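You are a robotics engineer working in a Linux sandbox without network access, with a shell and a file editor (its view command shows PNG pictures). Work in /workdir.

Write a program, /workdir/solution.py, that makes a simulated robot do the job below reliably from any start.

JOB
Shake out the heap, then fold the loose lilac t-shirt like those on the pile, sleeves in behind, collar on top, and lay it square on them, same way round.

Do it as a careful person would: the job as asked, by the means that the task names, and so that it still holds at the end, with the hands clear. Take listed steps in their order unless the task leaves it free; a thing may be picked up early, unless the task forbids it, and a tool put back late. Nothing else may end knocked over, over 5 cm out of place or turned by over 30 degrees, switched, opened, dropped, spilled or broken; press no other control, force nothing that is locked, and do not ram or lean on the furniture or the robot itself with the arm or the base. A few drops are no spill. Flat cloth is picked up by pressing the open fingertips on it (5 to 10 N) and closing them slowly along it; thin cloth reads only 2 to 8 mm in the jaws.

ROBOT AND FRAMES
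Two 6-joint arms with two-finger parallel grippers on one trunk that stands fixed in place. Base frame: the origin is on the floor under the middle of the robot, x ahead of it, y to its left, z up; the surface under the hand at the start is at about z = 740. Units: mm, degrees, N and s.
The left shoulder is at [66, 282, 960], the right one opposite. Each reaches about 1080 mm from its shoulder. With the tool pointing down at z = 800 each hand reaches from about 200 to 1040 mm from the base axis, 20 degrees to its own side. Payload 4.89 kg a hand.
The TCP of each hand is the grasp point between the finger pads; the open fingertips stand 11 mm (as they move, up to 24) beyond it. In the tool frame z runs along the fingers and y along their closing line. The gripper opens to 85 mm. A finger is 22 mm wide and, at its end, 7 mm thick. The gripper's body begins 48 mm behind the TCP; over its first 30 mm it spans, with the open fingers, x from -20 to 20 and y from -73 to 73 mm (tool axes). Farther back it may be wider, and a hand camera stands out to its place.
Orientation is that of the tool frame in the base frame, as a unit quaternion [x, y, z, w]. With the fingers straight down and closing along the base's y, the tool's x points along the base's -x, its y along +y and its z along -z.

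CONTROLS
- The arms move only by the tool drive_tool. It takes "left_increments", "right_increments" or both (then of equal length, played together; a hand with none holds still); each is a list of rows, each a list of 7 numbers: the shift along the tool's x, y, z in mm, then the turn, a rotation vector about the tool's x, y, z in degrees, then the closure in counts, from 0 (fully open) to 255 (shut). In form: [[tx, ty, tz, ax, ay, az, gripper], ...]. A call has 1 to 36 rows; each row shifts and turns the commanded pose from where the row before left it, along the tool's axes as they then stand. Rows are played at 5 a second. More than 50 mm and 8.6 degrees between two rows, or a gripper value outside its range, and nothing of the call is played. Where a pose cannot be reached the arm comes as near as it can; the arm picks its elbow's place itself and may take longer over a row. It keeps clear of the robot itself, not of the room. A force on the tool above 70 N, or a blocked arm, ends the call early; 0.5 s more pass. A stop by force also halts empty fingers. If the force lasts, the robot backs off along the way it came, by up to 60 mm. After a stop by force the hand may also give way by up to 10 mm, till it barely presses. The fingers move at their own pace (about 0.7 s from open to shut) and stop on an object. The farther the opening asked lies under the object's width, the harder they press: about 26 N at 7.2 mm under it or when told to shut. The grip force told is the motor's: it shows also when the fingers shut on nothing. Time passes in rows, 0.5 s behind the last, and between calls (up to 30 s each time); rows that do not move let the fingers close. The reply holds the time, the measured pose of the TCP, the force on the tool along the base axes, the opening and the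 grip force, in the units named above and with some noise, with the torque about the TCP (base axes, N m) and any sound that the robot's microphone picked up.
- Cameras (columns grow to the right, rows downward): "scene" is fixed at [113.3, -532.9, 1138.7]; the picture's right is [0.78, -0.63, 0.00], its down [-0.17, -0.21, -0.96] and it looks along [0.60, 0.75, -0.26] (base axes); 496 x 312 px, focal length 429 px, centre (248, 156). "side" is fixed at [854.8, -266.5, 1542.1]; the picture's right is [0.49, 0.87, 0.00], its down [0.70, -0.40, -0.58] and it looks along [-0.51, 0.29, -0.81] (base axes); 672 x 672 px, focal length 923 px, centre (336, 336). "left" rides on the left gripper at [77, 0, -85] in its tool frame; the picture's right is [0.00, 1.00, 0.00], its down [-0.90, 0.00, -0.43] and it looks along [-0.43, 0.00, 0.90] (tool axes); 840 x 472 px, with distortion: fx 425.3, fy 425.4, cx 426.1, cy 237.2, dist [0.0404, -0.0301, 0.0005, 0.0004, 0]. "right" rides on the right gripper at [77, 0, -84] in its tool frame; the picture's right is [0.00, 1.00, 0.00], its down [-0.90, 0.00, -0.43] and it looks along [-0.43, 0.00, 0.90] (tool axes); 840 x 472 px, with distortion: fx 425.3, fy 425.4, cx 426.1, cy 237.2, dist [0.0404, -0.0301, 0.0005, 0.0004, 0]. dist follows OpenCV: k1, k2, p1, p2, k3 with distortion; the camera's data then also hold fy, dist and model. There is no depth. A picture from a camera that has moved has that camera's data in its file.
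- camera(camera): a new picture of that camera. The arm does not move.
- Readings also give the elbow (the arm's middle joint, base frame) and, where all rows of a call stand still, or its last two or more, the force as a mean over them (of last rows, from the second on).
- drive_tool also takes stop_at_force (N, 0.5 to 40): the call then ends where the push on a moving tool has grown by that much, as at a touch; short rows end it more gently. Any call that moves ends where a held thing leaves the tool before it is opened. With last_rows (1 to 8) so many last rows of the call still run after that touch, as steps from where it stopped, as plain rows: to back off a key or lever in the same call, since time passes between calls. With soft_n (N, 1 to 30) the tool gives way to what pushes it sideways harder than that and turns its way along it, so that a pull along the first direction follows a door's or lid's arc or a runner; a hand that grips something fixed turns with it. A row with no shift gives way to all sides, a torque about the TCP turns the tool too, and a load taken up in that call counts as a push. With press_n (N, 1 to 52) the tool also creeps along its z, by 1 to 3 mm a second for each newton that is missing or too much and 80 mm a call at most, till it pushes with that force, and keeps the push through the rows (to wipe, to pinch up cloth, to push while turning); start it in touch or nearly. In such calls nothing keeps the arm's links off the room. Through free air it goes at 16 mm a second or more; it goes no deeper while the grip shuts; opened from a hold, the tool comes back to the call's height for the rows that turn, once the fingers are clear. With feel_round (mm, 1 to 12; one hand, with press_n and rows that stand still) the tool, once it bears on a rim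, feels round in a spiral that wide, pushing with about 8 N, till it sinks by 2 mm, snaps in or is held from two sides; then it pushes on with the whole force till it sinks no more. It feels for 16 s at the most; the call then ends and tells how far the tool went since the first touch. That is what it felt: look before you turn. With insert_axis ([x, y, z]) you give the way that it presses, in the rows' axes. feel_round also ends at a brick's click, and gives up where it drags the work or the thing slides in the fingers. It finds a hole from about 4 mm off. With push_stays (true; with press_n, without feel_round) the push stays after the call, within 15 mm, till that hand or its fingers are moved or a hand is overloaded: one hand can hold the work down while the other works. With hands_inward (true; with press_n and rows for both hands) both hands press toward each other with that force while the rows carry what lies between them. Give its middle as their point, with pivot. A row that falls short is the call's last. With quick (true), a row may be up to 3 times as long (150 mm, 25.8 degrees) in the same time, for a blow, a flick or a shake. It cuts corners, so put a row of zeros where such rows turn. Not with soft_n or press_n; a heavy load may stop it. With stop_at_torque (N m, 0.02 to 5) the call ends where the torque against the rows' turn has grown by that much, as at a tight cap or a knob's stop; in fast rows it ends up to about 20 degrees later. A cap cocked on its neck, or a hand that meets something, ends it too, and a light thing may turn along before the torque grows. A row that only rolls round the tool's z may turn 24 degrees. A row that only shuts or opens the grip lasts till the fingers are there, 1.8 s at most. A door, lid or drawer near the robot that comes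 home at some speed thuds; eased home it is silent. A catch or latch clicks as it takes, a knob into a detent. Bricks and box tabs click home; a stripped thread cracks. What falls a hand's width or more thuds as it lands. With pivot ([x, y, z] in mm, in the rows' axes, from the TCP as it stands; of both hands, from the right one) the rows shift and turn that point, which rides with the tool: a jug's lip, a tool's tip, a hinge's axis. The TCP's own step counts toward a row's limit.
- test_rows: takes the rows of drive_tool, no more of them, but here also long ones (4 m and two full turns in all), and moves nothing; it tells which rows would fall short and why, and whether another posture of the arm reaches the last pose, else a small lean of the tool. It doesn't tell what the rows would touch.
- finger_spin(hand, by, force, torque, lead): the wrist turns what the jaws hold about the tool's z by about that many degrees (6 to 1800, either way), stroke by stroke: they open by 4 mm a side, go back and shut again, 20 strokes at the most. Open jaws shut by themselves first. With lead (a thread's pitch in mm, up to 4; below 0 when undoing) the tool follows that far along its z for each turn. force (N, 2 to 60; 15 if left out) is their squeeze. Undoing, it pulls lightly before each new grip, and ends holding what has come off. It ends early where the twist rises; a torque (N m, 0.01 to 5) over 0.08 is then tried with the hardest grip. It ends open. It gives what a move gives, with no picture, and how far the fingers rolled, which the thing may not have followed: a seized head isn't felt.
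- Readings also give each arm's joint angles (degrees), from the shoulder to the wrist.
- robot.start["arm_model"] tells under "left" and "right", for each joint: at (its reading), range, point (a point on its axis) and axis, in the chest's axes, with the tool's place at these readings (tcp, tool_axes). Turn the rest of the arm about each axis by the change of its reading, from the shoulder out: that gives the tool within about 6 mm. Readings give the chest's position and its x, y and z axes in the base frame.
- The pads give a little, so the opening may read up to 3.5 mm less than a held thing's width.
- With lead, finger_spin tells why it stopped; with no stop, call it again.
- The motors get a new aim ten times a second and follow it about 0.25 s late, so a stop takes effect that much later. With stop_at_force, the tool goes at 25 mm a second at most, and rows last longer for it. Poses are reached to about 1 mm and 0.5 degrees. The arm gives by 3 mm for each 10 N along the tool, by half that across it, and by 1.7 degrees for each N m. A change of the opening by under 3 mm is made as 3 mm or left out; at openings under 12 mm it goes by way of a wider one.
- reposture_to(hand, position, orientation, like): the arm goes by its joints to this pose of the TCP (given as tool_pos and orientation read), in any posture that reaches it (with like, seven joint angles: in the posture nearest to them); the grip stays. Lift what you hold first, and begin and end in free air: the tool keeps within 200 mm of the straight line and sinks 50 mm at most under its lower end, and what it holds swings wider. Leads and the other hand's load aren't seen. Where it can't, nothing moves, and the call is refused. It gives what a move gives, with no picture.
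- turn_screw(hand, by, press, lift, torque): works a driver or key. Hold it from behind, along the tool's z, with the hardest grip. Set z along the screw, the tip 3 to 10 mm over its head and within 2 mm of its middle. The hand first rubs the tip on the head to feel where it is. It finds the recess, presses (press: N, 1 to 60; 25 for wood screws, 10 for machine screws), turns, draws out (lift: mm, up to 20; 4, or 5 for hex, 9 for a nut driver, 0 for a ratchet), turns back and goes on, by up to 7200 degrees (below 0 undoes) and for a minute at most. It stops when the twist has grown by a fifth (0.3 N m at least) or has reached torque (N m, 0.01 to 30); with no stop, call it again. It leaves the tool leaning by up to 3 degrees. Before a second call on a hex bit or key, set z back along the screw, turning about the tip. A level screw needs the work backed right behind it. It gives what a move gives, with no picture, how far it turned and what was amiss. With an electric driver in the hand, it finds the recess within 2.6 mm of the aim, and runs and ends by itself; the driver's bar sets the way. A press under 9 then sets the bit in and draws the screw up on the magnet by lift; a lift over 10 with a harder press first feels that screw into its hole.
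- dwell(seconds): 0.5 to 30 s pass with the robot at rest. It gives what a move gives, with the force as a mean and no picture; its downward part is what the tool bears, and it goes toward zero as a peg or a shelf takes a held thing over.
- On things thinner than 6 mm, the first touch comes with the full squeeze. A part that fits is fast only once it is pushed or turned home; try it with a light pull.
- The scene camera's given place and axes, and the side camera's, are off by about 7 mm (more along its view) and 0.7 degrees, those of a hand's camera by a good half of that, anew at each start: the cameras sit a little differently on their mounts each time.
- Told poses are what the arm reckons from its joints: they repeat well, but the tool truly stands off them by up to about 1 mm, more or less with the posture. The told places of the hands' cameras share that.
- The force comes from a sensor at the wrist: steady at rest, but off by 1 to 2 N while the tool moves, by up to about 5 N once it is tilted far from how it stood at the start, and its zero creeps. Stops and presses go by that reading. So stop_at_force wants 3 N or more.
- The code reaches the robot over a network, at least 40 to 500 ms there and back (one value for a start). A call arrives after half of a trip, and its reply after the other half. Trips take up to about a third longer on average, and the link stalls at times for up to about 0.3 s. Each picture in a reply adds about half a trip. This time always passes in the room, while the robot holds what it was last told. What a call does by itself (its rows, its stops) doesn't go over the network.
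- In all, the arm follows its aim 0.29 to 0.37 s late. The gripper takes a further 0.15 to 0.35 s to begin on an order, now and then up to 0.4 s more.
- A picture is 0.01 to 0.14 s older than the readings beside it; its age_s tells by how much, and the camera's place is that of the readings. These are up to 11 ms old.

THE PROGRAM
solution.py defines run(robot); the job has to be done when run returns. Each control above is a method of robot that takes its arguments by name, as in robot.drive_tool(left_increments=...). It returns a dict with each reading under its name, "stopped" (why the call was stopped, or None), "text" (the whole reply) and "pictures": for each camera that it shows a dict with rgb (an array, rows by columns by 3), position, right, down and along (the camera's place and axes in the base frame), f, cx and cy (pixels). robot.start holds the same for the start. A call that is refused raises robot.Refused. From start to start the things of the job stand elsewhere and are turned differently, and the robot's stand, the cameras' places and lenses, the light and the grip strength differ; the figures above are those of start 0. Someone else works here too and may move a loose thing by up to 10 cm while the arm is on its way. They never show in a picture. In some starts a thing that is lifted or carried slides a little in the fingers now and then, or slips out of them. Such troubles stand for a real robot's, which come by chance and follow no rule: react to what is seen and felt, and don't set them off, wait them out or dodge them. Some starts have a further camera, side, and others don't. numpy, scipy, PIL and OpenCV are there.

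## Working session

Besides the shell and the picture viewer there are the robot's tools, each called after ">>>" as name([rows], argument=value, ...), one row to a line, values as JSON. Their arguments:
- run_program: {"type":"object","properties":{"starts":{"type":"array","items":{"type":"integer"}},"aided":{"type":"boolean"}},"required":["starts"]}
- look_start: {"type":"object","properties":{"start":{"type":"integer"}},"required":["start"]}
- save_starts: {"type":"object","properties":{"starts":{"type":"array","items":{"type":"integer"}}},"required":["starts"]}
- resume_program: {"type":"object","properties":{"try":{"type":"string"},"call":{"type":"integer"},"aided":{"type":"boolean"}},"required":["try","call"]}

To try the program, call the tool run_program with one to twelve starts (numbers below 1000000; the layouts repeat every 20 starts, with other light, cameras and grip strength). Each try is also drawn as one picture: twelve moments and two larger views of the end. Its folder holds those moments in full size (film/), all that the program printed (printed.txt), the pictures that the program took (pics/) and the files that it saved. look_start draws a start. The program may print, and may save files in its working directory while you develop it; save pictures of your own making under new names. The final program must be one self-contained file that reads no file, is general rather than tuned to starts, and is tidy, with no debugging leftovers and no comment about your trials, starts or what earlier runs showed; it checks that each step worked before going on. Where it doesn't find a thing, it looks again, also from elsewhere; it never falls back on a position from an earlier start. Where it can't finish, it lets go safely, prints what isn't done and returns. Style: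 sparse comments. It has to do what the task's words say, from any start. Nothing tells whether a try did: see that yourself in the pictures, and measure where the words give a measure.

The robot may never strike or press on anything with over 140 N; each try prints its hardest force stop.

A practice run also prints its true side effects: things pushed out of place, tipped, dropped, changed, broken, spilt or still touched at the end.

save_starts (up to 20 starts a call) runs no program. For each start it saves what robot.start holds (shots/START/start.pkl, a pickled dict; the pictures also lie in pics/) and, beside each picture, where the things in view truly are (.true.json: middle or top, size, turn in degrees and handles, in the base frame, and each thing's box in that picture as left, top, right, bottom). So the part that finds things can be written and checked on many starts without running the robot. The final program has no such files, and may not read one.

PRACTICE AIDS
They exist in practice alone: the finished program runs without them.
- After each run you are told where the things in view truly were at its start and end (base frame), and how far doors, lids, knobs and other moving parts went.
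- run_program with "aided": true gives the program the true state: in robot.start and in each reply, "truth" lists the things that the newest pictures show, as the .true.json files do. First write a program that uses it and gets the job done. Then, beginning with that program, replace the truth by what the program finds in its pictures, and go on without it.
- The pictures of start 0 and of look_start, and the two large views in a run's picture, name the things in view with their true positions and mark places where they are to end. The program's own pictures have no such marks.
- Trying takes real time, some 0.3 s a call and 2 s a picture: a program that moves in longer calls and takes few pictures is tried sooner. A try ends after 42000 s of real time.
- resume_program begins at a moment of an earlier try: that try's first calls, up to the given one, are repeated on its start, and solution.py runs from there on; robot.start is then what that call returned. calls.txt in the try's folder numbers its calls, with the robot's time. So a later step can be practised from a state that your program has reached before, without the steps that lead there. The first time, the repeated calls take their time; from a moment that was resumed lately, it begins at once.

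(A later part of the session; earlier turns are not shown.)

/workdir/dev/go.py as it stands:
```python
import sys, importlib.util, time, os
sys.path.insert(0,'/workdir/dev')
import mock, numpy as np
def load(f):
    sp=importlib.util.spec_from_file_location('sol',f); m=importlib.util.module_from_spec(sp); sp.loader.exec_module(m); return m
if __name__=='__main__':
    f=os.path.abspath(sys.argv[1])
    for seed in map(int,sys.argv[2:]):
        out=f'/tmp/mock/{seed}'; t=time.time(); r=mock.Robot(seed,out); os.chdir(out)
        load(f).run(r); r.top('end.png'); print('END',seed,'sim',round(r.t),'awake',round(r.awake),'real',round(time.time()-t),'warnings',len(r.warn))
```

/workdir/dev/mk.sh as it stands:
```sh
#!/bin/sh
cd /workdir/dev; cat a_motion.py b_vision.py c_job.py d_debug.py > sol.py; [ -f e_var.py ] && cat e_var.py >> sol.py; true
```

```bash
cd /workdir/dev; cat d_debug.py; cat g1.py; cat st.py
```

```text
import time as _time
_t0 = _time.time()
_run = run


class Quit(Exception):
    pass


def _fmt(x):
    if isinstance(x, Corner):
        return '(%d %d %d)' % (*x.tip, x.angle)
    if isinstance(x, dict):
        return '{' + ' '.join(k[0] + ':' + _fmt(v) for k, v in x.items()) + '}'
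    if isinstance(x, (list, tuple)):
        return '[' + ' '.join(map(_fmt, x)) + ']'
    if isinstance(x, np.ndarray):
        return ' '.join(str(x.round(1)).split())
    return '%.3g' % x if isinstance(x, (float, np.floating)) else str(x)


class Spy:
    def __init__(self, robot):
        self.r, self.start, self.Refused, self.n, self.truth = robot, robot.start, robot.Refused, 0, robot.start.get('truth', [])

    def __getattr__(self, name):
        def call(**kw):
            self.n += 1
            try:
                got = getattr(self.r, name)(**kw)
            except self.Refused as e:
                print('   REFUSED', self.n, e, flush=True)
                raise
            if name == 'camera':
                self.truth = got.get('truth', [])
            if got.get('stopped'):
                print('   STOP', self.n, got['stopped'], flush=True)
            for line in got.get('text', '').split('\n'):
                if 'sound' in line or 'heard' in line or 'out of reach' in line:
                    print('   TEXT', self.n, line[:250])
            return got
        return call


def _note(self, *words):
    a = self.arms
    if self.pile and not hasattr(self, 'layout'):
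        c = self.pile.frame.point(self.pile.length / 2)
        self.layout = int(np.argmin(norm(np.array(PILES) - c) + 500 * (np.abs(np.array(NEARS) - self.table.near) > 25)))
        self.__dict__.update(VARIANTS.get(self.layout, {}))
        print('layout', self.layout, VARIANTS.get(self.layout), self.table, _fmt(c), self.pile.frame.angle, self.pile.length, self.pile.width)
    s = '%d t%.0f r%.0f ' % (self.robot.n, a.now['clock'], _time.time() - _t0) + ' '.join(map(_fmt, words))
    if words[0] in ('pressed', 'closing', 'pinched', 'hanging', 'landed', 'setback', 'across'):
        s += ' | ' + ' '.join('%s %s gap %.1f grip %.0f F %s' % (h[0], _fmt(a.pos(h).round()), a.now[h + '_finger_gap'], a.now[h + '_grasp_force'], _fmt(a.force(h))) for h in HANDS if a.opening[h] < 85 or a.pos(h)[2] < 900)
    if words[0] in ('survey', 'trail', 'face', 'inspect', 'hem hold'):
        for t in self.robot.truth:
            if t['name'].startswith('lilac'):
                s += ' | truth %s neck %s open %s top %s' % (np.array(t['own_corners']).astype(int).tolist(), t['neck'], t['lies_open'], t.get('top_z'))
                if words[0] == 'inspect':
                    s += ' corners %s centre %s' % (t.get('corners'), t.get('centre'))
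    print(s, flush=True)
    if words[0] in ('hanging', 'scene') and SCENE:
        self.robot.camera(camera='scene')
    if words[0] in ('corners', 'setback') and (a.now['clock'] > CAP or _time.time() - _t0 > REAL_CAP):
        self.stand_clear()
        raise Quit()


Job.note = _note
Job.doubt = lambda self, why: self.note('DOUBT', why)
CAP, REAL_CAP, SCENE = 420, 6600, True


def run(robot):
    spy = Spy(robot)
    try:
        _run(spy)
    except Quit:
        print('QUIT')


VARIANTS = {}
PILES = [(497,445),(536,338),(636,452),(579,478),(520,510),(484,405),(549,405),(581,535),(490,422),(531,342),(511,352),(505,368),(652,387),(513,499),(564,515),(557,509),(711,471),(541,475),(638,449),(544,487)]
NEARS = [395 if k == 16 else 295 if k in (2,7,12,15,17,18,19) else 245 for k in range(20)]
import sys, os, time
sys.path.insert(0,'/workdir/dev')
import mock, numpy as np
from go import load
seed=int(sys.argv[1]); up=int(sys.argv[2])
out=f'/tmp/mock/'+os.environ.get('O','a'); t=time.time()
near=mock.NEAR[seed%20]
pc,pa=mock.pile_of(seed%20); y=min(-60,pc[1]-200-352); print('pile',pc,np.degrees(pa),y)
r=mock.Robot(seed,out,flat=((near+50,y),0,up)); os.chdir(out)
m=load('/workdir/dev/sol.py')
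init=m.Job.__init__
def ini(self,robot):
    init(self,robot); self.middle=y
m.Job.__init__=ini
for a in sys.argv[3:]:
    k,v=a.split('='); setattr(m.Job,k,eval(v))
nt=m.Job.note; tops=[]
def note(self,*w):
    if w[0] in ('survey','inspect'): tops.append(r.top(None)[:,90:] if w[0]=='survey' else r.top(None)[:,:570])
    if w[0] not in ('pressed','pinched','taut','corners','survey'): nt(self,*w)
    if w[0]==os.environ.get('F'): r.fine=2
    if w[0]=='setback': raise m.Quit()
m.Job.note=note
m.run(r)
if os.environ.get('F'): r.sheet('/workdir/dev/m_%s.png'%os.environ['O'])
import cv2; cv2.imwrite('tops.png',np.hstack([cv2.resize(t,None,fx=.55,fy=.55,interpolation=cv2.INTER_AREA) for t in tops[1:]])[...,::-1]); r.top('end.png'); print('END',seed,'sim',round(r.t),'awake',round(r.awake),'real',round(time.time()-t),'warnings',len(r.warn))
import sys,cv2,numpy as np
ims=[cv2.imread(f'/tmp/mock/{k}/tops.png') for k in sys.argv[1:]]
W=max(i.shape[1] for i in ims)
cv2.imwrite('/workdir/dev/m.png',np.vstack([np.pad(i,((0,2),(0,W-i.shape[1]),(0,0))) for i in ims]))
```

```bash
cd /workdir/dev; cat > e_var.py <<'E'
VARIANTS = {}
CAP, REAL_CAP = 215, 10500
E
./mk.sh; nproc; (O=a timeout 550 python3 g1.py 6 1 > /tmp/a.log 2>&1 &) ; (O=b timeout 550 python3 g1.py 16 1 > /tmp/b.log 2>&1 &); (O=c timeout 550 python3 g1.py 7 1 > /tmp/c.log 2>&1 &) ; sleep 200; tail -n 30 /tmp/a.log /tmp/b.log /tmp/c.log | cut -c1-250
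```

```text
2
==> /tmp/a.log <==
layout 6 None Table(near=np.float64(254.0), far=np.float64(1014.0), right=np.float64(-468.0)) [529.9 401.9] -11.154745795153671 347.35287052572824 273.42161070198256
8 t6 r6 shift left [-10. 0.]
9 t6 r8 shift right [-14. 4.]
12 t11 r10 closing | l [310. 76. 743.] gap 14.0 grip 0 F [ 0.2 -0.1 6.1] r [ 308. -362. 744.] gap 14.0 grip 0 F [0.6 0. 6.4]
17 t21 r36 hem hold 459 4 | truth [[295, 91, 742], [295, -385, 742], [805, 205, 742], [805, -499, 742]] neck [976.0, -147.0, 742.0] open 0 top 742.0
24 t34 r61 flat [ 287.6 -103.9] 0.354 670 0.00104 [ 81. 207. 276. 286. 253. 231. 233. 234. 236. 238. 239. 241.] [ -81. -205. -276. -276. -251. -231. -231. -234. -236. -236. -239. -243.]
26 t38 r62 shift left [-24. -10.]
29 t43 r65 closing | l [907. 117. 751.] gap 14.0 grip 0 F [-1.9 -0.6 4. ] r [374. 142. 747.] gap 14.0 grip 0 F [-0.5 -1.7 4. ]
36 t52 r76 half [288. -85.] -5.1e-08 [124.3 134.1] [ 68. 122. 124. 126. 128. 128. 128. 130. 130. 132. 136. 126.] [ -92. -208. -280. -300. -264. -236. -236. -236. -234. -236. -236. -236.]
38 t55 r77 shift right [-12. 2.]
41 t61 r81 closing | l [ 387. -344. 747.] gap 14.0 grip 0 F [0.3 2.4 3.8] r [ 915. -305. 750.] gap 14.0 grip 0 F [-1.8 1.3 3.8]
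48 t70 r95 strip left 602 3.85 [ 79. 129. 129. 126. 126. 126. 123. 123. 121. 120. 124. 110.] [ -79. -117. -123. -124. -124. -125. -123. -123. -124. -122. -116. -105.]
48 t70 r95 strip left 602 3.92 [ 80. 130. 129. 127. 126. 126. 124. 123. 121. 120. 124. 110.] [ -78. -117. -123. -124. -124. -124. -123. -123. -124. -122. -116. -105.]
50 t72 r96 shift left [-10. -2.]
51 t72 r97 shift right [-12. 6.]
54 t78 r100 closing | l [304. -10. 749.] gap 14.0 grip 0 F [0.5 0.1 5.6] r [ 304. -200. 749.] gap 14.0 grip 0 F [0.2 0.5 5.5]
57 t82 r112 across 664 29.5 417 485 11.5 | l [ 348. -0. 1130.] gap 3.2 grip 26 F [ 0. -2.3 -0.8] r [ 360. -206. 1130.] gap 3.2 grip 26 F [-0.6 2.7 -1. ]
63 t91 r122 packet 345 0.0471 [ 64. 143. 141. 139. 138. 136. 137. 135. 130. 118.] [ -80. -128. -139. -141. -142. -140. -135. -131. -122. -116.] [73. 8. 1. -4. -5. -3. -2. 1. 9. 14.]
65 t93 r123 shift left [-10. -2.]
66 t93 r124 shift right [-12. 6.]
69 t99 r128 closing | l [459. -2. 754.] gap 14.0 grip 0 F [ 0.6 -0.6 6.5] r [ 459. -178. 754.] gap 14.0 grip 0 F [1. 0.1 7. ]
75 t108 r139 closing | l [472. -7. 751.] gap 14.0 grip 0 F [ 0.3 -0.3 7.1] r [ 472. -174. 750.] gap 14.0 grip 0 F [-0. 0.5 7.3]
79 t116 r166 hanging {l:[39.9 90.1] r:[ 33. -76.2]} 345 0 0 [4. 8.] | l [ 803. 436. 1145.] gap 3.2 grip 26 F [-1.2 -1.9 -0.4] r [ 765. 275. 1144.] gap 3.2 grip 26 F [ 3.1 3.6 -1.3]
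81 t119 r175 scene
83 t121 r183 landed | l [420. 512. 796.] gap 3.2 grip 26 F [ 0.4 -0.9 0.1] r [381. 351. 796.] gap 3.2 grip 26 F [ 0.9 1.9 -0.6]
87 t126 r188 inspect [[ 7.1 40.8] [-15. -3.3]] 0.0733 [0.0141 0.0109 0.0164 0.0215 0.0104 0.00982] [359.6 435.7] -11.2 348 274 | truth [[529, 465, 792], [539, 386, 788], [528, 481, 789], [525, 256, 772]] neck [605.0, 365.0, 785.0] open 0 top 829.3669
87 t126 r188 scene
88 t126 r188 setback the shirt sticks out over the pile | 
QUIT
END 6 sim 126 awake 60 real 189 warnings 0

==> /tmp/b.log <==
layout 16 None Table(near=np.float64(392.0), far=np.float64(1136.0), right=np.float64(-416.0)) [696.7 469.5] 8.510416130431807 347.59567090909843 273.56057067314
8 t6 r7 shift left [8. 4.]
9 t6 r9 shift right [ 4. -4.]
12 t11 r11 closing | l [466. 142. 743.] gap 14.0 grip 0 F [0.6 0.3 5.6] r [ 462. -305. 743.] gap 14.0 grip 0 F [-0.2 0.7 6.1]
16 t20 r32 hem hold 438 30.5 | truth [[445, 157, 742], [445, -319, 742], [955, 271, 742], [955, -433, 742]] neck [1126.0, -81.0, 742.0] open 0 top 742.0
23 t33 r57 flat [395.7 -26.2] 0.239 644 0.00257 [ 79. 209. 279. 278. 246. 228. 230. 229. 231. 233. 235. 238.] [ -81. -207. -277. -280. -246. -228. -228. -231. -231. -233. -233. 160.]
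25 t36 r58 shift left [10. 6.]
28 t41 r60 closing | l [994. 201. 746.] gap 14.0 grip 0 F [-1.5 -0.3 3.7] r [516. 236. 749.] gap 14.0 grip 0 F [-0.5 -2. 3.6]
35 t51 r73 half [395.3 -10.1] 0.562 [145.7 138.3] [ 67. 147. 144. 143. 145. 144. 142. 141. 140. 140. 137.] [ -87. -206. -276. -293. -255. -230. -230. -231. -230. -230. -231.]
37 t54 r74 shift right [ 4. -4.]
40 t59 r77 closing | l [ 513. -271. 747.] gap 14.0 grip 0 F [0. 1.2 4.3] r [ 995. -225. 748.] gap 14.0 grip 0 F [-1. 0.8 3.1]
47 t68 r92 strip left 248 2.42 [ 62. 140. 138. 136. 136. 136. 134. 130. 130. 126. 122.] [ -94. -144. -142. -140. -138. -136. -134. -130. -128. -126. -122.]
47 t68 r92 strip left 248 2.42 [ 62. 140. 138. 136. 136. 136. 134. 130. 130. 126. 122.] [ -94. -144. -142. -140. -138. -136. -134. -130. -128. -126. -122.]
49 t71 r93 shift left [6. 0.]
50 t71 r94 shift right [2. 0.]
53 t76 r97 closing | l [444. 104. 749.] gap 14.0 grip 0 F [ 0.4 -0.1 6.1] r [ 432. -128. 749.] gap 14.0 grip 0 F [0.1 0.5 6.3]
56 t81 r109 across 642 38 419 500 23.2 | l [ 481. 112. 1122.] gap 3.2 grip 26 F [-0.3 -1.8 -0.6] r [ 495. -136. 1122.] gap 3.2 grip 26 F [-0.3 1.7 -0.9]
62 t90 r122 packet 347 0.0368 [108. 146. 149. 150. 149. 146. 141. 136. 127. 126.] [ -66. -151. -150. -151. -148. -144. -141. -136. -127. -124.] [17. 11. 6. 1. -0. -1. -2. -3. 0. 6. 91.]
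62 t90 r122 DOUBT the folded shirt is not like those on the pile
64 t92 r123 shift left [ 8. -4.]
65 t92 r123 shift right [4. 0.]
68 t98 r129 closing | l [604. 114. 755.] gap 14.0 grip 0 F [ 0.2 -0.5 6.6] r [601. -90. 753.] gap 14.0 grip 0 F [-0.1 0.4 6.5]
74 t107 r139 closing | l [616. 107. 749.] gap 14.0 grip 0 F [ 0. -1.3 6.7] r [614. -84. 751.] gap 14.0 grip 0 F [0.1 0.2 7. ]
78 t115 r168 hanging {l:[33.7 93.5] r:[ 36.6 -97.1]} 347 188 330 [ 0. -2.] | l [ 424. 520. 1146.] gap 3.2 grip 26 F [ 0.1 -3.9 -1.3] r [ 456. 332. 1147.] gap 3.2 grip 26 F [ 1.7 8.4 -0.3]
80 t118 r176 scene
82 t120 r185 landed | l [548. 538. 796.] gap 3.2 grip 26 F [ 0.5 -0.8 0.4] r [579. 350. 796.] gap 3.2 grip 26 F [0.6 2.2 0.3]
86 t125 r189 inspect [[ 15.7 13.3] [-14.9 7.1]] 0.0795 [0.0122 0.0112 0.0181 0.015 0.00484 0.00686] [524.9 443.4] 8.63 348 273 | truth [[644, 504, 794], [655, 372, 795], [653, 515, 788], [644, 342, 801]] neck [814.0, 460.0, 792.0] open 0 top 838.7631
86 t125 r189 scene
The shirt lies folded on the pile.
END 16 sim 126 awake 59 real 190 warnings 0

==> /tmp/c.log <==
pile [581. 535.] 2.0 -60
layout 7 None Table(near=np.float64(294.0), far=np.float64(1044.0), right=np.float64(-412.0)) [571.8 533.9] 2.726353855111638 348.97826116435033 272.5505737178588
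8 t6 r8 shift left [ 4. -8.]
9 t6 r9 shift right [-2. -6.]
12 t11 r11 closing | l [364. 158. 743.] gap 14.0 grip 0 F [ 0.3 -0.3 5.8] r [ 358. -281. 743.] gap 14.0 grip 0 F [0.2 0.2 5.8]
17 t22 r37 hem hold 456 7.5 | truth [[345, 178, 742], [345, -298, 742], [855, 292, 742], [855, -412, 742]] neck [1026.0, -60.0, 742.0] open 0 top 742.0
24 t35 r62 flat [314. -13.] 0 660 0.0017 [ 80. 206. 276. 276. 250. 230. 230. 232. 234. 234. 236. 238.] [ -80. -206. -276. -272. -250. -230. -230. -232. -232. -234. -236. -238.]
26 t38 r63 shift left [ 6. -4.]
29 t43 r66 closing | l [955. 205. 751.] gap 14.0 grip 0 F [-1.1 -0.6 4.3] r [431. 235. 749.] gap 14.0 grip 0 F [-0.6 -1.1 4.3]
36 t53 r78 half [311.2 7.8] -0.735 [132.5 141.8] [ 69. 128. 131. 134. 136. 137. 138. 139. 139. 140. 141. 144.] [ -93. -206. -275. -281. -248. -233. -232. -231. -233. -232. -231. -232.]
38 t56 r79 shift right [2. 0.]
41 t61 r82 closing | l [ 421. -250. 747.] gap 14.0 grip 0 F [-0.5 1.8 4.6] r [ 947. -218. 748.] gap 14.0 grip 0 F [-1. 1. 4.9]
48 t70 r97 strip right 290 2.8 [ 73. 131. 132. 132. 131. 129. 126. 125. 123. 120. 118. 117.] [ -89. -129. -128. -128. -129. -127. -126. -125. -121. -122. -116. -109.]
48 t70 r97 strip right 290 2.8 [ 73. 131. 132. 132. 131. 129. 126. 125. 123. 120. 118. 117.] [ -89. -129. -128. -128. -129. -127. -126. -125. -121. -122. -116. -109.]
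50 t72 r98 shift left [ 2. -10.]
51 t72 r98 shift right [-2. -4.]
54 t78 r102 closing | l [350. 92. 751.] gap 14.0 grip 0 F [0.3 0.1 5.7] r [ 338. -110. 748.] gap 14.0 grip 0 F [0.6 0.1 5.7]
57 t82 r113 across 667 31.4 433 498 16.9 | l [ 387. 100. 1130.] gap 3.2 grip 26 F [ 0.1 -1.8 -1.1] r [ 401. -118. 1130.] gap 3.2 grip 26 F [-0.3 1.4 -0.2]
63 t91 r127 packet 344 0.0449 [ 92. 142. 138. 143. 145. 143. 141. 139. 134. 114.] [ -82. -134. -142. -144. -143. -141. -141. -141. -134. -132.] [65. 7. 1. -1. -3. -4. -2. 0. 4. 8.]
65 t94 r128 shift left [ 4. -14.]
66 t94 r129 shift right [-2. 0.]
69 t100 r133 closing | l [505. 105. 753.] gap 14.0 grip 0 F [0.6 0.1 6.9] r [497. -68. 755.] gap 14.0 grip 0 F [ 0.8 -0.2 6.7]
75 t108 r145 closing | l [518. 101. 750.] gap 14.0 grip 0 F [ 0.7 -0.2 6.6] r [510. -62. 754.] gap 14.0 grip 0 F [0.3 0.4 6.6]
79 t117 r173 hanging {l:[38.4 84.8] r:[ 30.5 -78.2]} 344 140 330 [ 2. -4.] | l [ 358. 605. 1144.] gap 3.2 grip 26 F [-0.8 -5.4 -0.9] r [ 358. 442. 1145.] gap 3.2 grip 26 F [ 2.2 9.6 -1.4]
81 t120 r181 scene
83 t122 r189 landed | l [438. 609. 796.] gap 3.2 grip 26 F [ 0.3 -1.9 0. ] r [438. 446. 796.] gap 3.2 grip 26 F [0.8 0.7 0.2]
87 t127 r192 inspect [[ 1.4 10.4] [-15.4 7.7]] 0.103 [0.00723 0.0129 0.0212 0.0196 0.0118 0.0157] [398. 525.5] 2.77 349 274 | truth [[594, 587, 785], [552, 485, 781], [568, 506, 788], [628, 444, 781]] neck [670.0, 540.0, 785.0] open 0 top 834.7738683
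87 t127 r192 scene
The shirt lies folded on the pile.
END 7 sim 128 awake 60 real 194 warnings 0
```

```bash
cd /workdir/dev; cp c_job.py c_job_020.py; cp sol.py ../solution.py
```

```text
(no output)
```

>>> run_program(starts=[47,56,22,46,35,38])

```text
start 47: the program ran to its end; ended at 257 s after 129 calls; force stops 0; side effects: none; picture: runs/020_start47/film.png
truly, at the start (base frame, mm): lilac t-shirt middle [566.0, 57.0, 784.0], its own corners (two of the hem, then the upper outer ends) [[660.0, 65.0, 744.0], [556.0, 39.0, 742.0], [647.0, 183.0, 752.0], [635.0, -2.0, 741.0]], the middle of its top edge [457.0, 89.0, 745.0], 12% lying open; folded lilac t-shirt middle [581.0, 535.0, 769.0], turned -88.0 degrees; folded lilac t-shirt middle [597.0, 542.0, 749.0], turned -90.0 degrees
truly, at the end (base frame, mm): lilac t-shirt middle [564.0, 532.0, 791.0], its own corners (two of the hem, then the upper outer ends) [[675.0, 593.0, 788.0], [672.0, 548.0, 785.0], [682.0, 446.0, 791.0], [649.0, 619.0, 788.0]], the middle of its top edge [755.0, 517.0, 781.0], 30% lying open
 42.5 grip 1 F [-0.8 -1.5 5.2]
87 t184 r5023 closing | l [ 459. -293. 751.] gap 13.9 grip 2 F [ 0.8 -0.3 6.8] r [ 999. -231. 749.] gap 12.4 grip 1 F [-1.1 -0.7 5.7]
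88 t186 r5087 pinched | l [ 458. -293. 750.] gap 5.6 grip 17 F [-0.8 0.6 5.7] r [ 998. -231. 749.] gap 3.1 grip 24 F [-1.5 -1.4 5.8]
94 t195 r5431 survey
94 t195 r5431 strip right 332 5.57 [ 64. 143. 141. 138. 134. 133. 134. 132. 131. 129. 126. 121.] [ -88. -117. -123. -124. -130. -131. -133. -134. -131. -129. -126. -122.]
94 t195 r5431 strip right 332 5.57 [ 64. 143. 141. 138. 134. 133. 134. 132. 131. 129. 126. 121.] [ -88. -117. -123. -124. -130. -131. -133. -134. -131. -129. -126. -122.]
96 t198 r5441 shift left [-6. 0.]
97 t198 r5444 shift right [-2. 8.]
99 t202 r5537 pressed {l:-0.3 r:-0.4} | l [370. 93. 741.] gap 48.7 grip 1 F [-0.2 0.7 5. ] r [ 351. -113. 741.] gap 48.7 grip 1 F [-0.4 -0.6 4.9]
100 t205 r5672 closing | l [369. 92. 744.] gap 13.9 grip 0 F [-1.2 -0.8 7.4] r [ 351. -113. 744.] gap 14.3 grip 2 F [ 0.7 -0.6 8.4]
101 t210 r5941 pinched | l [370. 92. 744.] gap 4.7 grip 16 F [-0.5 -1. 7.1] r [ 350. -113. 745.] gap 7.1 grip 4 F [ 0.1 -0.4 6. ]
103 t213 r6052 across 681 34.2 447 507 22.8 | l [ 400. 102. 1130.] gap 4.0 grip 15 F [-0.1 -1. -1.3] r [ 422. -122. 1131.] gap 3.1 grip 24 F [ 0.2 0.6 -1. ]
109 t224 r6336 survey
109 t224 r6336 packet 366 0.106 [ 96. 140. 139. 139. 139. 138. 135. 132. 129. 126. 46.] [-105. -138. -137. -140. -143. -144. -134. -127. -123. -126. -122.] [118. 4. 2. -1. -3. -2. -2. 1. 3. 7.]
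111 t228 r6346 shift left [-4. 6.]
112 t228 r6348 shift right [-2. 12.]
114 t232 r6438 pressed {l:0.2 r:-0.2} | l [532. 91. 743.] gap 60.5 grip 1 F [-0.6 0.8 5. ] r [550. -91. 743.] gap 60.5 grip 1 F [ 0.4 -0.2 5.1]
115 t235 r6534 closing | l [532. 90. 747.] gap 13.3 grip 2 F [-0.5 -0.3 9.3] r [551. -91. 748.] gap 14.9 grip 4 F [1.6 1.5 9. ]
116 t237 r6627 pinched | l [532. 90. 747.] gap 8.7 grip 15 F [ 0.2 -0.6 7. ] r [551. -90. 748.] gap 8.4 grip 18 F [0.9 1.2 7.2]
120 t245 r6932 hanging {l:[18.8 90.8] r:[ 22.2 -90.5]} 366 136 330 [0. 4.] | l [ 360. 612. 1163.] gap 7.8 grip 13 F [-1.2 -5.4 -0.4] r [ 369. 435. 1166.] gap 7.8 grip 16 F [-1.6 1.1 0.2]
122 t248 r7030 scene
124 t251 r7148 landed | l [418. 618. 796.] gap 7.8 grip 12 F [ 0.4 -1.6 0.3] r [426. 433. 797.] gap 7.8 grip 15 F [0.7 0.4 1.3]
128 t256 r7268 inspect [[ 7.2 9.8] [ 6.5 13.9]] 0.122 [0.0193 0.0199 0.0226 0.0206 0.0202 0.0219] [402.9 528.5] 1.66 354 278
128 t256 r7268 scene
The shirt lies folded on the pile.

start 56: the program ran to its end; ended at 222 s after 104 calls; force stops 0; side effects: none; picture: runs/020_start56/film.png
truly, at the start (base frame, mm): lilac t-shirt middle [666.0, 58.0, 784.0], its own corners (two of the hem, then the upper outer ends) [[760.0, 66.0, 744.0], [656.0, 39.0, 742.0], [746.0, 183.0, 752.0], [735.0, -2.0, 741.0]], the middle of its top edge [557.0, 89.0, 745.0], 12% lying open; folded lilac t-shirt middle [711.0, 471.0, 769.0], turned -82.0 degrees; folded lilac t-shirt middle [725.0, 486.0, 749.0], turned -84.0 degrees
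truly, at the end (base frame, mm): lilac t-shirt middle [698.0, -42.0, 748.0], its own corners (two of the hem, then the upper outer ends) [[979.0, 93.0, 753.0], [1016.0, -107.0, 766.0], [493.0, -146.0, 771.0], [500.0, -22.0, 758.0]], the middle of its top edge [410.0, -70.0, 742.0], 50% lying open
-235. -234. -233.]
68 t147 r4270 shift left [14. -2.]
70 t150 r4344 pressed {l:0.3 r:0.2} | l [1004. 193. 747.] gap 42.0 grip 0 F [-1.4 -1.5 1.6] r [525. 244. 749.] gap 42.0 grip 0 F [ 0.5 -1.3 0.9]
71 t152 r4424 pressed {l:0.3 r:0.2} | l [1005. 192. 747.] gap 42.0 grip 0 F [-1.8 -0.4 5.3] r [526. 246. 748.] gap 42.4 grip 0 F [ 0.6 -1.3 3.2]
72 t154 r4495 closing | l [1005. 192. 749.] gap 12.4 grip 1 F [-1.2 -2. 6.1] r [527. 246. 750.] gap 12.8 grip 2 F [ 2.1 -2.3 6.4]
73 t160 r4742 pinched | l [1004. 192. 749.] gap 3.6 grip 28 F [-1.1 -2.2 5.2] r [527. 246. 750.] gap 6.0 grip 7 F [ 2.3 -2.1 6.6]
79 t170 r5057 survey
79 t170 r5057 half [404.5 -34.9] 3.32 [128.7 122.1] [-42. 129. 127. 128. 126. 129. 129. 126. 123. 121. 123. 126.] [ -76. -232. -280. -281. -282. -236. -237. -237. -236. -236. -237. -232.]
81 t174 r5068 shift right [ 6. -2.]
83 t178 r5136 pressed {r:0.4 l:0.1} | l [ 537. -298. 750.] gap 42.8 grip 1 F [-1.7 -0.1 4.1] r [ 998. -225. 746.] gap 42.8 grip 1 F [-0.6 -1.1 3.5]
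84 t180 r5188 closing | l [ 538. -297. 751.] gap 14.0 grip 1 F [-0.3 0.2 5.2] r [ 999. -225. 748.] gap 14.0 grip 1 F [-0.5 -0.6 5.7]
85 t185 r5436 pinched | l [ 538. -298. 750.] gap 1.6 grip 28 F [-0.5 1.3 5.7] r [ 999. -224. 748.] gap 5.6 grip 4 F [-0.8 -0.2 5.5]
91 t195 r5767 survey
91 t195 r5767 strip right 380 7.03 [-26. 154. 148. 142. 137. 135. 134. 130. 125. 121. 120. 122.] [ -50. -126. -129. -129. -131. -134. -134. -131. -127. -122. -119. -119.]
91 t195 r5767 strip right 380 7.08 [-26. 154. 148. 143. 137. 136. 134. 130. 125. 121. 120. 122.] [ -50. -125. -129. -129. -130. -133. -133. -131. -127. -122. -120. -119.]
93 t199 r5780 shift left [2. 6.]
94 t199 r5783 shift right [4. 4.]
96 t204 r5908 pressed {l:0 r:0.6} | l [432. 75. 742.] gap 48.4 grip 1 F [-0.8 -0.1 4.6] r [ 442. -155. 741.] gap 48.4 grip 1 F [-0.8 -0.1 4.5]
97 t206 r5978 closing | l [433. 75. 745.] gap 14.8 grip 4 F [ 0.1 -0.5 6.8] r [ 442. -155. 744.] gap 13.6 grip 3 F [1.2 0.8 5. ]
98 t212 r6249 pinched | l [432. 75. 745.] gap 6.4 grip 7 F [-0.5 -0.7 6.3] r [ 442. -155. 745.] gap 6.4 grip 8 F [ 0.6 -0.8 5.5]
   STOP 99 stopped in row 4 (left hand): the held thing left the tool; the commanded pose is now the measured one
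99 t213 r6302 setback the shirt slipped out of the fingers | l [447. 80. 866.] gap 0.0 grip 22 F [-0.6 -0.6 -0.4] r [ 470. -156. 864.] gap 4.8 grip 4 F [ 0.1 0. -0.6]
103 t219 r6377 survey
103 t219 r6377 corners [(425 -205 106) (1054 -134 98) (1050 116 93) (402 45 108) (398 -134 139)] 0
QUIT

start 22: the program ran to its end; ended at 280 s after 128 calls; force stops 0; side effects: none; picture: runs/020_start22/film.png
truly, at the start (base frame, mm): lilac t-shirt middle [566.0, 57.0, 784.0], its own corners (two of the hem, then the upper outer ends) [[660.0, 65.0, 744.0], [556.0, 39.0, 742.0], [647.0, 183.0, 752.0], [635.0, -2.0, 741.0]], the middle of its top edge [457.0, 89.0, 745.0], 12% lying open; folded lilac t-shirt middle [636.0, 452.0, 769.0], turned -76.0 degrees
truly, at the end (base frame, mm): lilac t-shirt middle [618.0, 441.0, 790.0], its own corners (two of the hem, then the upper outer ends) [[735.0, 547.0, 789.0], [739.0, 428.0, 799.0], [730.0, 373.0, 795.0], [708.0, 523.0, 785.0]], the middle of its top edge [798.0, 460.0, 781.0], 31% lying open
 F [-1.5 1.3 4.9]
87 t206 r5430 pinched | l [ 432. -320. 748.] gap 7.3 grip 5 F [-0.2 0.8 6.3] r [ 992. -265. 747.] gap 2.9 grip 21 F [-1.9 0.2 3.9]
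93 t215 r5718 survey
93 t215 r5718 strip right 140 6.57 [-53. 151. 152. 145. 140. 139. 138. 137. 135. 132. 129. 124. 111.] [ -71. -112. -121. -144. -140. -135. -138. -139. -136. -133. -128. -122. 101.]
93 t215 r5718 strip right 140 6.57 [-53. 151. 152. 145. 140. 139. 138. 137. 135. 132. 129. 124. 111.] [ -71. -112. -121. -144. -140. -135. -138. -139. -136. -133. -128. -122. 101.]
95 t219 r5729 shift left [-4. 2.]
96 t219 r5731 shift right [0. 4.]
98 t224 r5817 pressed {l:0.3 r:1.2} | l [352. 40. 742.] gap 48.4 grip 0 F [-0.5 0. 3.5] r [ 341. -177. 743.] gap 48.4 grip 0 F [0.1 0.3 2.6]
99 t226 r5903 pressed {l:0.3 r:1.2} | l [353. 40. 741.] gap 48.8 grip 0 F [-0.2 0.2 5.6] r [ 341. -177. 742.] gap 48.8 grip 0 F [ 0. -0.1 6.6]
100 t228 r5970 closing | l [354. 39. 744.] gap 15.6 grip 4 F [ 1.4 -1.2 7.7] r [ 342. -177. 744.] gap 15.2 grip 3 F [1.5 0.4 6.8]
101 t230 r6068 pinched | l [353. 40. 745.] gap 3.5 grip 21 F [0. 0.7 7.1] r [ 341. -177. 744.] gap 6.8 grip 14 F [ 0.3 -0.1 6.6]
103 t233 r6189 across 692 36.5 449 493 6.45 | l [ 384. 48. 1127.] gap 3.3 grip 21 F [ 0.4 -1.7 -0.5] r [ 413. -182. 1127.] gap 6.4 grip 12 F [ 0. 1.4 -0.2]
109 t244 r6415 survey
109 t244 r6415 packet 353 0.0914 [ 67. 145. 146. 147. 146. 146. 145. 144. 144. 131. 61.] [ -54. -140. -145. -148. -148. -147. -144. -138. -134. -135. -95.] [51. 7. 4. -0. -3. -4. -4. 0. 6. 11.]
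111 t249 r6424 shift left [-4. 4.]
112 t249 r6426 shift right [0. 6.]
114 t254 r6537 pressed {l:0.2 r:0.3} | l [509. 17. 743.] gap 60.7 grip 1 F [0. 0.9 4.9] r [ 539. -181. 743.] gap 60.7 grip 1 F [0.1 0.2 5. ]
115 t257 r6654 closing | l [510. 16. 748.] gap 15.2 grip 4 F [ 1.9 -1. 8.6] r [ 541. -181. 748.] gap 15.6 grip 5 F [1.8 0.7 8.1]
116 t259 r6756 pinched | l [509. 16. 748.] gap 7.7 grip 19 F [-0.4 0.3 7.5] r [ 540. -181. 749.] gap 8.8 grip 20 F [1.2 1. 7.9]
119 t266 r7079 hanging {l:[ 23.7 100.1] r:[ 25.9 -99.1]} 353 120 330 [-32. 0.] | l [ 412. 501. 1153.] gap 7.3 grip 18 F [ 0.4 -1.9 0. ] r [ 457. 306. 1154.] gap 7.7 grip 18 F [-2.8 5. -2.4]
121 t270 r7211 scene
123 t273 r7348 landed | l [461. 512. 797.] gap 7.3 grip 18 F [1.2 0. 0.4] r [508. 319. 796.] gap 7.7 grip 18 F [1.3 2.1 1.8]
127 t279 r7469 inspect [[ 4.6 22.2] [-2.3 15.7]] 0.106 [0.0146 0.018 0.0133 0.0243 0.0178 0.0171] [456.6 411.5] 12.9 353 280
127 t279 r7469 scene
The shirt lies folded on the pile.

start 46: the program ran to its end; ended at 270 s after 132 calls; force stops 0; side effects: none; picture: runs/020_start46/film.png
truly, at the start (base frame, mm): lilac t-shirt middle [500.0, 53.0, 784.0], its own corners (two of the hem, then the upper outer ends) [[406.0, 45.0, 744.0], [510.0, 71.0, 742.0], [419.0, -73.0, 752.0], [431.0, 112.0, 741.0]], the middle of its top edge [609.0, 21.0, 745.0], 12% lying open; folded lilac t-shirt middle [549.0, 405.0, 769.0], turned -102.0 degrees; folded lilac t-shirt middle [565.0, 409.0, 749.0], turned -105.0 degrees
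truly, at the end (base frame, mm): lilac t-shirt middle [527.0, 404.0, 792.0], its own corners (two of the hem, then the upper outer ends) [[660.0, 440.0, 790.0], [638.0, 379.0, 796.0], [598.0, 296.0, 792.0], [594.0, 483.0, 789.0]], the middle of its top edge [701.0, 349.0, 781.0], 29% lying open
.7 grip 11 F [-0.4 -1.2 4.9]
96 t203 r5657 survey
96 t203 r5657 strip left 50 5.19 [-73. 146. 143. 138. 137. 138. 137. 134. 133. 134. 135. 132.] [ -89. -122. -125. -129. -132. -135. -136. -137. -134. -132. -133. -133.]
96 t203 r5657 strip left 50 5.19 [-73. 146. 143. 138. 137. 138. 137. 134. 133. 134. 135. 132.] [ -89. -122. -125. -129. -132. -135. -136. -137. -134. -132. -133. -133.]
98 t206 r5666 shift left [-2. 4.]
99 t206 r5669 shift right [-4. 4.]
101 t210 r5746 pressed {l:0.9 r:0.5} | l [315. 6. 741.] gap 48.1 grip 0 F [-0.8 0.7 3.6] r [ 295. -212. 741.] gap 48.5 grip 0 F [-0.3 0. 3.3]
102 t212 r5825 pressed {l:0.9 r:0.5} | l [315. 6. 741.] gap 48.1 grip 0 F [-0.7 0.9 5.9] r [ 295. -212. 741.] gap 48.5 grip 0 F [-0.5 -0.4 5.5]
103 t215 r5949 closing | l [315. 5. 744.] gap 13.3 grip 2 F [-0.5 -2.1 6.4] r [ 296. -212. 744.] gap 12.6 grip 1 F [0.8 0.1 6.6]
104 t221 r6169 pinched | l [314. 6. 744.] gap 5.2 grip 10 F [-1.3 -0.1 6.1] r [ 295. -212. 744.] gap 4.8 grip 9 F [0.3 0.9 6. ]
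106 t223 r6255 across 681 34.7 445 506 24.6 | l [ 340. 14. 1131.] gap 4.4 grip 6 F [-0.2 -1.9 0.1] r [ 373. -218. 1131.] gap 4.4 grip 7 F [ 0.2 2.1 -0.7]
112 t233 r6468 survey
112 t233 r6468 packet 362 0.11 [ 73. 141. 139. 138. 137. 138. 136. 135. 133. 134. -77.] [-127. -136. -139. -139. -138. -143. -135. -132. -128. -127. -102.] [58. 2. -0. -2. -2. -1. 1. 3. 9. 16.]
114 t236 r6476 shift left [-2. 8.]
115 t236 r6478 shift right [-4. 6.]
117 t240 r6550 pressed {l:1.9 r:1.2} | l [473. 18. 743.] gap 60.3 grip 1 F [-1.1 0. 4.9] r [ 476. -171. 743.] gap 59.9 grip 1 F [0.1 0. 4.4]
118 t242 r6616 pressed {l:1.9 r:1.2} | l [473. 18. 742.] gap 60.7 grip 1 F [0. 0.6 6.4] r [ 477. -172. 742.] gap 60.3 grip 2 F [0.3 0.5 6.7]
119 t244 r6738 closing | l [472. 18. 748.] gap 14.8 grip 5 F [-0.1 -0.3 8.7] r [ 476. -171. 747.] gap 13.7 grip 1 F [-1.4 0.6 8.7]
120 t250 r6995 pinched | l [472. 18. 748.] gap 7.8 grip 35 F [-1.3 -0.2 7. ] r [ 476. -171. 747.] gap 7.0 grip 16 F [-0.9 0.9 6.7]
123 t256 r7259 hanging {l:[27.3 95.9] r:[ 17.3 -93.4]} 362 0 0 [ 0. 10.] | l [ 813. 437. 1162.] gap 7.0 grip 33 F [-1.1 -1.5 -0.3] r [ 760. 255. 1161.] gap 6.7 grip 14 F [ 0.5 -0.1 0.5]
125 t260 r7375 scene
127 t262 r7481 landed | l [417. 531. 796.] gap 7.0 grip 34 F [-0.3 -2.2 1.4] r [364. 347. 797.] gap 6.7 grip 15 F [0.8 0. 1.2]
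131 t269 r7587 inspect [[ 6.7 14.7] [ 0.9 6. ]] 0.111 [0.0221 0.025 0.0251 0.0265 0.0241 0.0213] [369.6 445. ] -13.1 355 278
131 t269 r7587 scene
The shirt lies folded on the pile.

start 35: the program ran to its end; ended at 294 s after 127 calls; force stops 0; side effects: none; picture: runs/020_start35/film.png
truly, at the start (base frame, mm): lilac t-shirt middle [566.0, 58.0, 784.0], its own corners (two of the hem, then the upper outer ends) [[660.0, 66.0, 744.0], [556.0, 39.0, 742.0], [646.0, 183.0, 752.0], [635.0, -2.0, 741.0]], the middle of its top edge [457.0, 89.0, 745.0], 12% lying open; folded lilac t-shirt middle [557.0, 509.0, 769.0], turned -87.0 degrees; folded lilac t-shirt middle [573.0, 517.0, 749.0], turned -90.0 degrees
truly, at the end (base frame, mm): lilac t-shirt middle [534.0, 511.0, 791.0], its own corners (two of the hem, then the upper outer ends) [[671.0, 585.0, 799.0], [661.0, 511.0, 788.0], [641.0, 417.0, 789.0], [595.0, 636.0, 793.0]], the middle of its top edge [713.0, 505.0, 781.0], 29% lying open
3.1 4.5] r [ 983. -223. 746.] gap 42.2 grip 0 F [0.1 0.2 5.9]
86 t210 r5602 closing | l [ 446. -305. 750.] gap 12.2 grip 2 F [0.1 3. 4.3] r [ 984. -222. 748.] gap 13.4 grip 1 F [0. 1.8 7. ]
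87 t216 r5838 pinched | l [ 446. -305. 750.] gap 4.5 grip 9 F [-0.6 2.9 4.3] r [ 983. -222. 748.] gap 3.5 grip 10 F [0.8 1.9 6.5]
93 t225 r6124 survey
93 t225 r6124 strip left 152 5.17 [-71. 138. 140. 137. 134. 137. 136. 135. 132. 130. 127. 118.] [ -91. -124. -133. -134. -133. -136. -136. -135. -132. -129. -124. -119.]
93 t225 r6124 strip left 152 5.17 [-71. 138. 140. 137. 134. 137. 136. 135. 132. 130. 127. 118.] [ -91. -124. -133. -134. -133. -136. -136. -135. -132. -129. -124. -119.]
95 t230 r6133 shift left [-2. 0.]
96 t230 r6135 shift right [-2. 2.]
98 t234 r6206 pressed {l:-0.3 r:0.4} | l [360. 84. 741.] gap 48.6 grip 1 F [0. 0.1 6.3] r [ 349. -133. 742.] gap 48.3 grip 1 F [-0.3 0.3 4.4]
99 t237 r6305 closing | l [359. 84. 744.] gap 14.1 grip 4 F [1.3 0.1 7.2] r [ 350. -133. 745.] gap 13.1 grip 2 F [1.3 1.7 6. ]
100 t243 r6524 pinched | l [359. 84. 745.] gap 4.8 grip 11 F [-1.4 0.8 7.5] r [ 349. -133. 745.] gap 4.8 grip 8 F [-0.3 0.4 6.3]
102 t246 r6631 across 689 34.1 453 506 5.71 | l [ 390. 95. 1130.] gap 3.2 grip 5 F [-0.1 -1. -2. ] r [ 417. -139. 1131.] gap 3.8 grip 4 F [-0.9 1.6 -0.1]
108 t258 r6902 survey
108 t258 r6902 packet 358 0.104 [130. 140. 143. 144. 144. 143. 142. 140. 139. 131. -70.] [ -73. -144. -143. -143. -142. -143. -145. -138. -135. -133. -90.] [14. 7. 4. 1. 0. -1. -1. -0. -1. 2.]
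110 t262 r6910 shift left [-2. 0.]
111 t262 r6913 shift right [-2. 2.]
113 t267 r6990 pressed {l:0 r:1.1} | l [520. 84. 743.] gap 60.8 grip 1 F [-0.3 1. 4.7] r [ 534. -112. 743.] gap 60.8 grip 1 F [-0.6 -0.7 5.2]
114 t269 r7084 closing | l [521. 83. 747.] gap 15.7 grip 6 F [0.7 1.1 8.6] r [ 534. -111. 748.] gap 15.7 grip 7 F [1.1 0. 9.5]
115 t271 r7190 pinched | l [521. 84. 748.] gap 6.4 grip 33 F [1.5 0. 6.7] r [ 534. -111. 750.] gap 8.0 grip 30 F [1.1 1.8 7.9]
118 t279 r7493 hanging {l:[18.8 96.7] r:[ 24.4 -98.8]} 358 64 192 [2. 8.] | l [ 535. 602. 1158.] gap 6.4 grip 31 F [ 0.2 -3.6 -0.8] r [ 549. 409. 1156.] gap 7.0 grip 28 F [-1.1 5. 0.3]
120 t283 r7618 scene
122 t286 r7742 landed | l [390. 598. 797.] gap 6.4 grip 31 F [ 0.6 -1.1 -0.1] r [405. 400. 798.] gap 7.0 grip 28 F [2.3 1.1 3.4]
126 t293 r7884 inspect [[ 8.3 10. ] [-7.9 19.8]] 0.103 [0.0202 0.0216 0.0235 0.0243 0.0212 0.0205] [373.4 502.3] 2.2 353 278
126 t293 r7884 scene
The shirt lies folded on the pile.

start 38: the program ran to its end; ended at 290 s after 129 calls; force stops 0; side effects: none; picture: runs/020_start38/film.png
truly, at the start (base frame, mm): lilac t-shirt middle [566.0, 57.0, 784.0], its own corners (two of the hem, then the upper outer ends) [[660.0, 65.0, 744.0], [556.0, 39.0, 742.0], [647.0, 183.0, 752.0], [635.0, -2.0, 741.0]], the middle of its top edge [457.0, 89.0, 745.0], 12% lying open; folded lilac t-shirt middle [638.0, 449.0, 769.0], turned -82.0 degrees; folded lilac t-shirt middle [652.0, 463.0, 749.0], turned -84.0 degrees
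truly, at the end (base frame, mm): lilac t-shirt middle [618.0, 447.0, 793.0], its own corners (two of the hem, then the upper outer ends) [[736.0, 518.0, 793.0], [708.0, 477.0, 796.0], [726.0, 379.0, 789.0], [681.0, 569.0, 796.0]], the middle of its top edge [798.0, 442.0, 781.0], 28% lying open
.] gap 13.6 grip 1 F [-1.2 1.7 7.1]
88 t207 r5635 pinched | l [ 437. -332. 750.] gap 3.6 grip 7 F [-0.2 0.1 5.7] r [ 980. -246. 748.] gap 3.6 grip 11 F [-1.5 0.6 5.6]
94 t218 r5969 survey
94 t218 r5969 strip left 80 4.33 [-72. 144. 142. 135. 131. 130. 131. 131. 130. 127. 127. 124.] [ -92. -124. -129. -128. -130. -131. -132. -131. -129. -128. -126. -123.]
94 t218 r5969 strip left 80 4.33 [-72. 144. 142. 135. 131. 130. 131. 131. 130. 127. 127. 124.] [ -92. -124. -129. -128. -130. -131. -132. -131. -129. -128. -126. -123.]
96 t222 r5978 shift left [8. 2.]
97 t222 r5981 shift right [2. 2.]
99 t227 r6064 pressed {l:-0.5 r:0.3} | l [352. 67. 741.] gap 48.8 grip 1 F [0. 1.3 6.7] r [ 331. -153. 741.] gap 48.5 grip 0 F [-0.1 -0.3 3. ]
100 t229 r6148 pressed {l:-0.5 r:0.3} | l [353. 67. 741.] gap 48.5 grip 1 F [0. 1.4 6. ] r [ 332. -152. 741.] gap 48.5 grip 1 F [-0.1 -0.8 5.7]
101 t231 r6222 closing | l [352. 67. 744.] gap 13.9 grip 5 F [-0.1 0. 8.1] r [ 333. -152. 744.] gap 13.6 grip 2 F [ 1.9 -0.9 6.8]
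102 t237 r6423 pinched | l [352. 67. 744.] gap 5.6 grip 5 F [-0.5 1.3 6. ] r [ 331. -152. 744.] gap 4.4 grip 5 F [0.4 0.9 6.3]
104 t240 r6525 across 685 36 449 497 27.5 | l [ 366. 75. 1125.] gap 2.7 grip 43 F [ 0.5 -0.9 -1.3] r [ 417. -156. 1126.] gap 2.4 grip 44 F [-0.5 1.3 -0.4]
110 t252 r6804 survey
110 t252 r6804 packet 359 0.1 [ 39. 137. 136. 136. 134. 155. 146. 129. 121. 125. -95.] [-126. -131. -136. -137. -140. -141. -139. -136. -130. -133. -117.] [60. -2. -2. -2. -0. 0. 4. 7. 14. 22.]
112 t255 r6813 shift left [10. 6.]
113 t255 r6816 shift right [0. 8.]
115 t261 r6940 pressed {l:-0.3 r:0.8} | l [512. 67. 744.] gap 60.4 grip 1 F [-0.6 1. 4.6] r [ 522. -113. 743.] gap 60.4 grip 1 F [ 0. -0.1 4.6]
116 t263 r7040 closing | l [513. 66. 748.] gap 14.5 grip 4 F [ 1.2 -0.4 7.7] r [ 522. -113. 748.] gap 15.1 grip 6 F [0.1 1. 7.8]
117 t265 r7141 pinched | l [512. 65. 748.] gap 7.1 grip 26 F [ 0.4 -1.5 6.8] r [ 522. -113. 747.] gap 7.1 grip 31 F [0.2 1.2 7.3]
120 t274 r7484 hanging {l:[36.1 89.6] r:[ 10.5 -87. ]} 359 104 312 [14. 0.] | l [ 469. 526. 1157.] gap 7.1 grip 26 F [-0.5 -4.2 -0.4] r [ 465. 349. 1159.] gap 6.8 grip 28 F [-1.8 7.2 0. ]
122 t278 r7615 scene
124 t281 r7742 landed | l [481. 528. 798.] gap 7.1 grip 25 F [ 0.4 0.3 -0.2] r [478. 349. 796.] gap 6.8 grip 28 F [0.3 1.4 1.2]
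128 t288 r7870 inspect [[10.7 14.8] [-0.2 -4.3]] 0.121 [0.0187 0.0157 0.0182 0.0239 0.0195 0.0172] [456.4 438. ] 6.88 351 276
128 t288 r7870 scene
The shirt lies folded on the pile.
```

```bash
cd /workdir; mkdir -p keep; for s in 47 56 22 46 35 38; do echo $s; ls runs/020_start$s/pics | grep png | tr '\n' ' '; echo; ls runs/020_start$s/film | tr '\n' ' '; echo; done; cp -r runs/020_start* keep/; du -sh keep
```

```text
47
000_left.png 000_right.png 000_scene.png 000_side.png 002_left.png 003_right.png 005_left.png 006_right.png 019_left.png 039_left.png 040_right.png 043_left.png 044_right.png 062_left.png 063_right.png 066_left.png 067_right.png 085_left.png 086_right.png 088_left.png 103_left.png 104_right.png 106_right.png 118_left.png 119_right.png 121_left.png 122_right.png 130_left.png 136_left.png 137_right.png 139_left.png 140_right.png 149_left.png 150_scene.png 152_scene.png 157_left.png 158_scene.png 
00_0s.png 01_19s.png 02_41s.png 03_62s.png 04_82s.png 05_98s.png 06_121s.png 07_149s.png 08_176s.png 09_211s.png 10_246s.png 11_257s.png 
56
000_left.png 000_right.png 000_scene.png 000_side.png 002_left.png 003_right.png 005_left.png 006_right.png 020_left.png 039_left.png 040_right.png 043_left.png 044_right.png 062_left.png 063_right.png 066_left.png 067_right.png 085_left.png 086_right.png 089_left.png 101_left.png 102_right.png 104_right.png 115_left.png 116_right.png 118_left.png 119_right.png 129_left.png 130_right.png 
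00_0s.png 01_20s.png 02_34s.png 03_54s.png 04_68s.png 05_86s.png 06_99s.png 07_122s.png 08_138s.png 09_170s.png 10_190s.png 11_222s.png 
22
000_left.png 000_right.png 000_scene.png 000_side.png 002_left.png 003_right.png 006_left.png 007_right.png 021_left.png 042_left.png 043_right.png 045_left.png 047_right.png 065_left.png 066_right.png 069_left.png 070_right.png 088_left.png 089_right.png 091_left.png 104_left.png 105_right.png 107_right.png 119_left.png 120_right.png 123_left.png 124_right.png 132_left.png 137_left.png 138_right.png 141_left.png 142_right.png 150_left.png 151_scene.png 153_scene.png 158_left.png 159_scene.png 
00_0s.png 01_19s.png 02_41s.png 03_67s.png 04_83s.png 05_101s.png 06_123s.png 07_155s.png 08_185s.png 09_233s.png 10_267s.png 11_280s.png 
46
000_left.png 000_right.png 000_scene.png 000_side.png 002_left.png 003_right.png 005_left.png 006_right.png 020_left.png 042_left.png 043_right.png 045_left.png 046_right.png 066_left.png 067_right.png 070_left.png 071_right.png 088_left.png 089_right.png 092_left.png 105_left.png 106_right.png 109_right.png 121_left.png 122_right.png 124_left.png 125_right.png 134_left.png 139_left.png 140_right.png 143_left.png 144_right.png 153_left.png 154_scene.png 156_scene.png 161_left.png 162_scene.png 
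00_0s.png 01_20s.png 02_42s.png 03_61s.png 04_79s.png 05_96s.png 06_133s.png 07_156s.png 08_188s.png 09_223s.png 10_257s.png 11_270s.png 
35
000_left.png 000_right.png 000_scene.png 000_side.png 002_left.png 003_right.png 006_left.png 007_right.png 020_left.png 040_left.png 041_right.png 044_left.png 045_right.png 063_left.png 064_right.png 067_left.png 068_right.png 086_left.png 087_right.png 089_left.png 103_left.png 104_right.png 107_right.png 120_left.png 121_right.png 123_left.png 124_right.png 132_left.png 138_left.png 139_right.png 141_left.png 142_right.png 150_left.png 151_scene.png 153_scene.png 158_left.png 159_scene.png 
00_0s.png 01_25s.png 02_50s.png 03_68s.png 04_85s.png 05_106s.png 06_136s.png 07_167s.png 08_197s.png 09_230s.png 10_280s.png 11_294s.png 
38
000_left.png 000_right.png 000_scene.png 000_side.png 002_left.png 003_right.png 006_left.png 007_right.png 019_left.png 040_left.png 041_right.png 043_left.png 044_right.png 063_left.png 064_right.png 067_left.png 068_right.png 086_left.png 087_right.png 089_left.png 103_left.png 104_right.png 106_right.png 119_left.png 120_right.png 123_left.png 124_right.png 132_left.png 138_left.png 139_right.png 141_left.png 142_right.png 151_left.png 152_scene.png 154_scene.png 159_left.png 160_scene.png 
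00_0s.png 01_23s.png 02_45s.png 03_71s.png 04_88s.png 05_107s.png 06_133s.png 07_163s.png 08_197s.png 09_244s.png 10_275s.png 11_290s.png 
115M	keep
```

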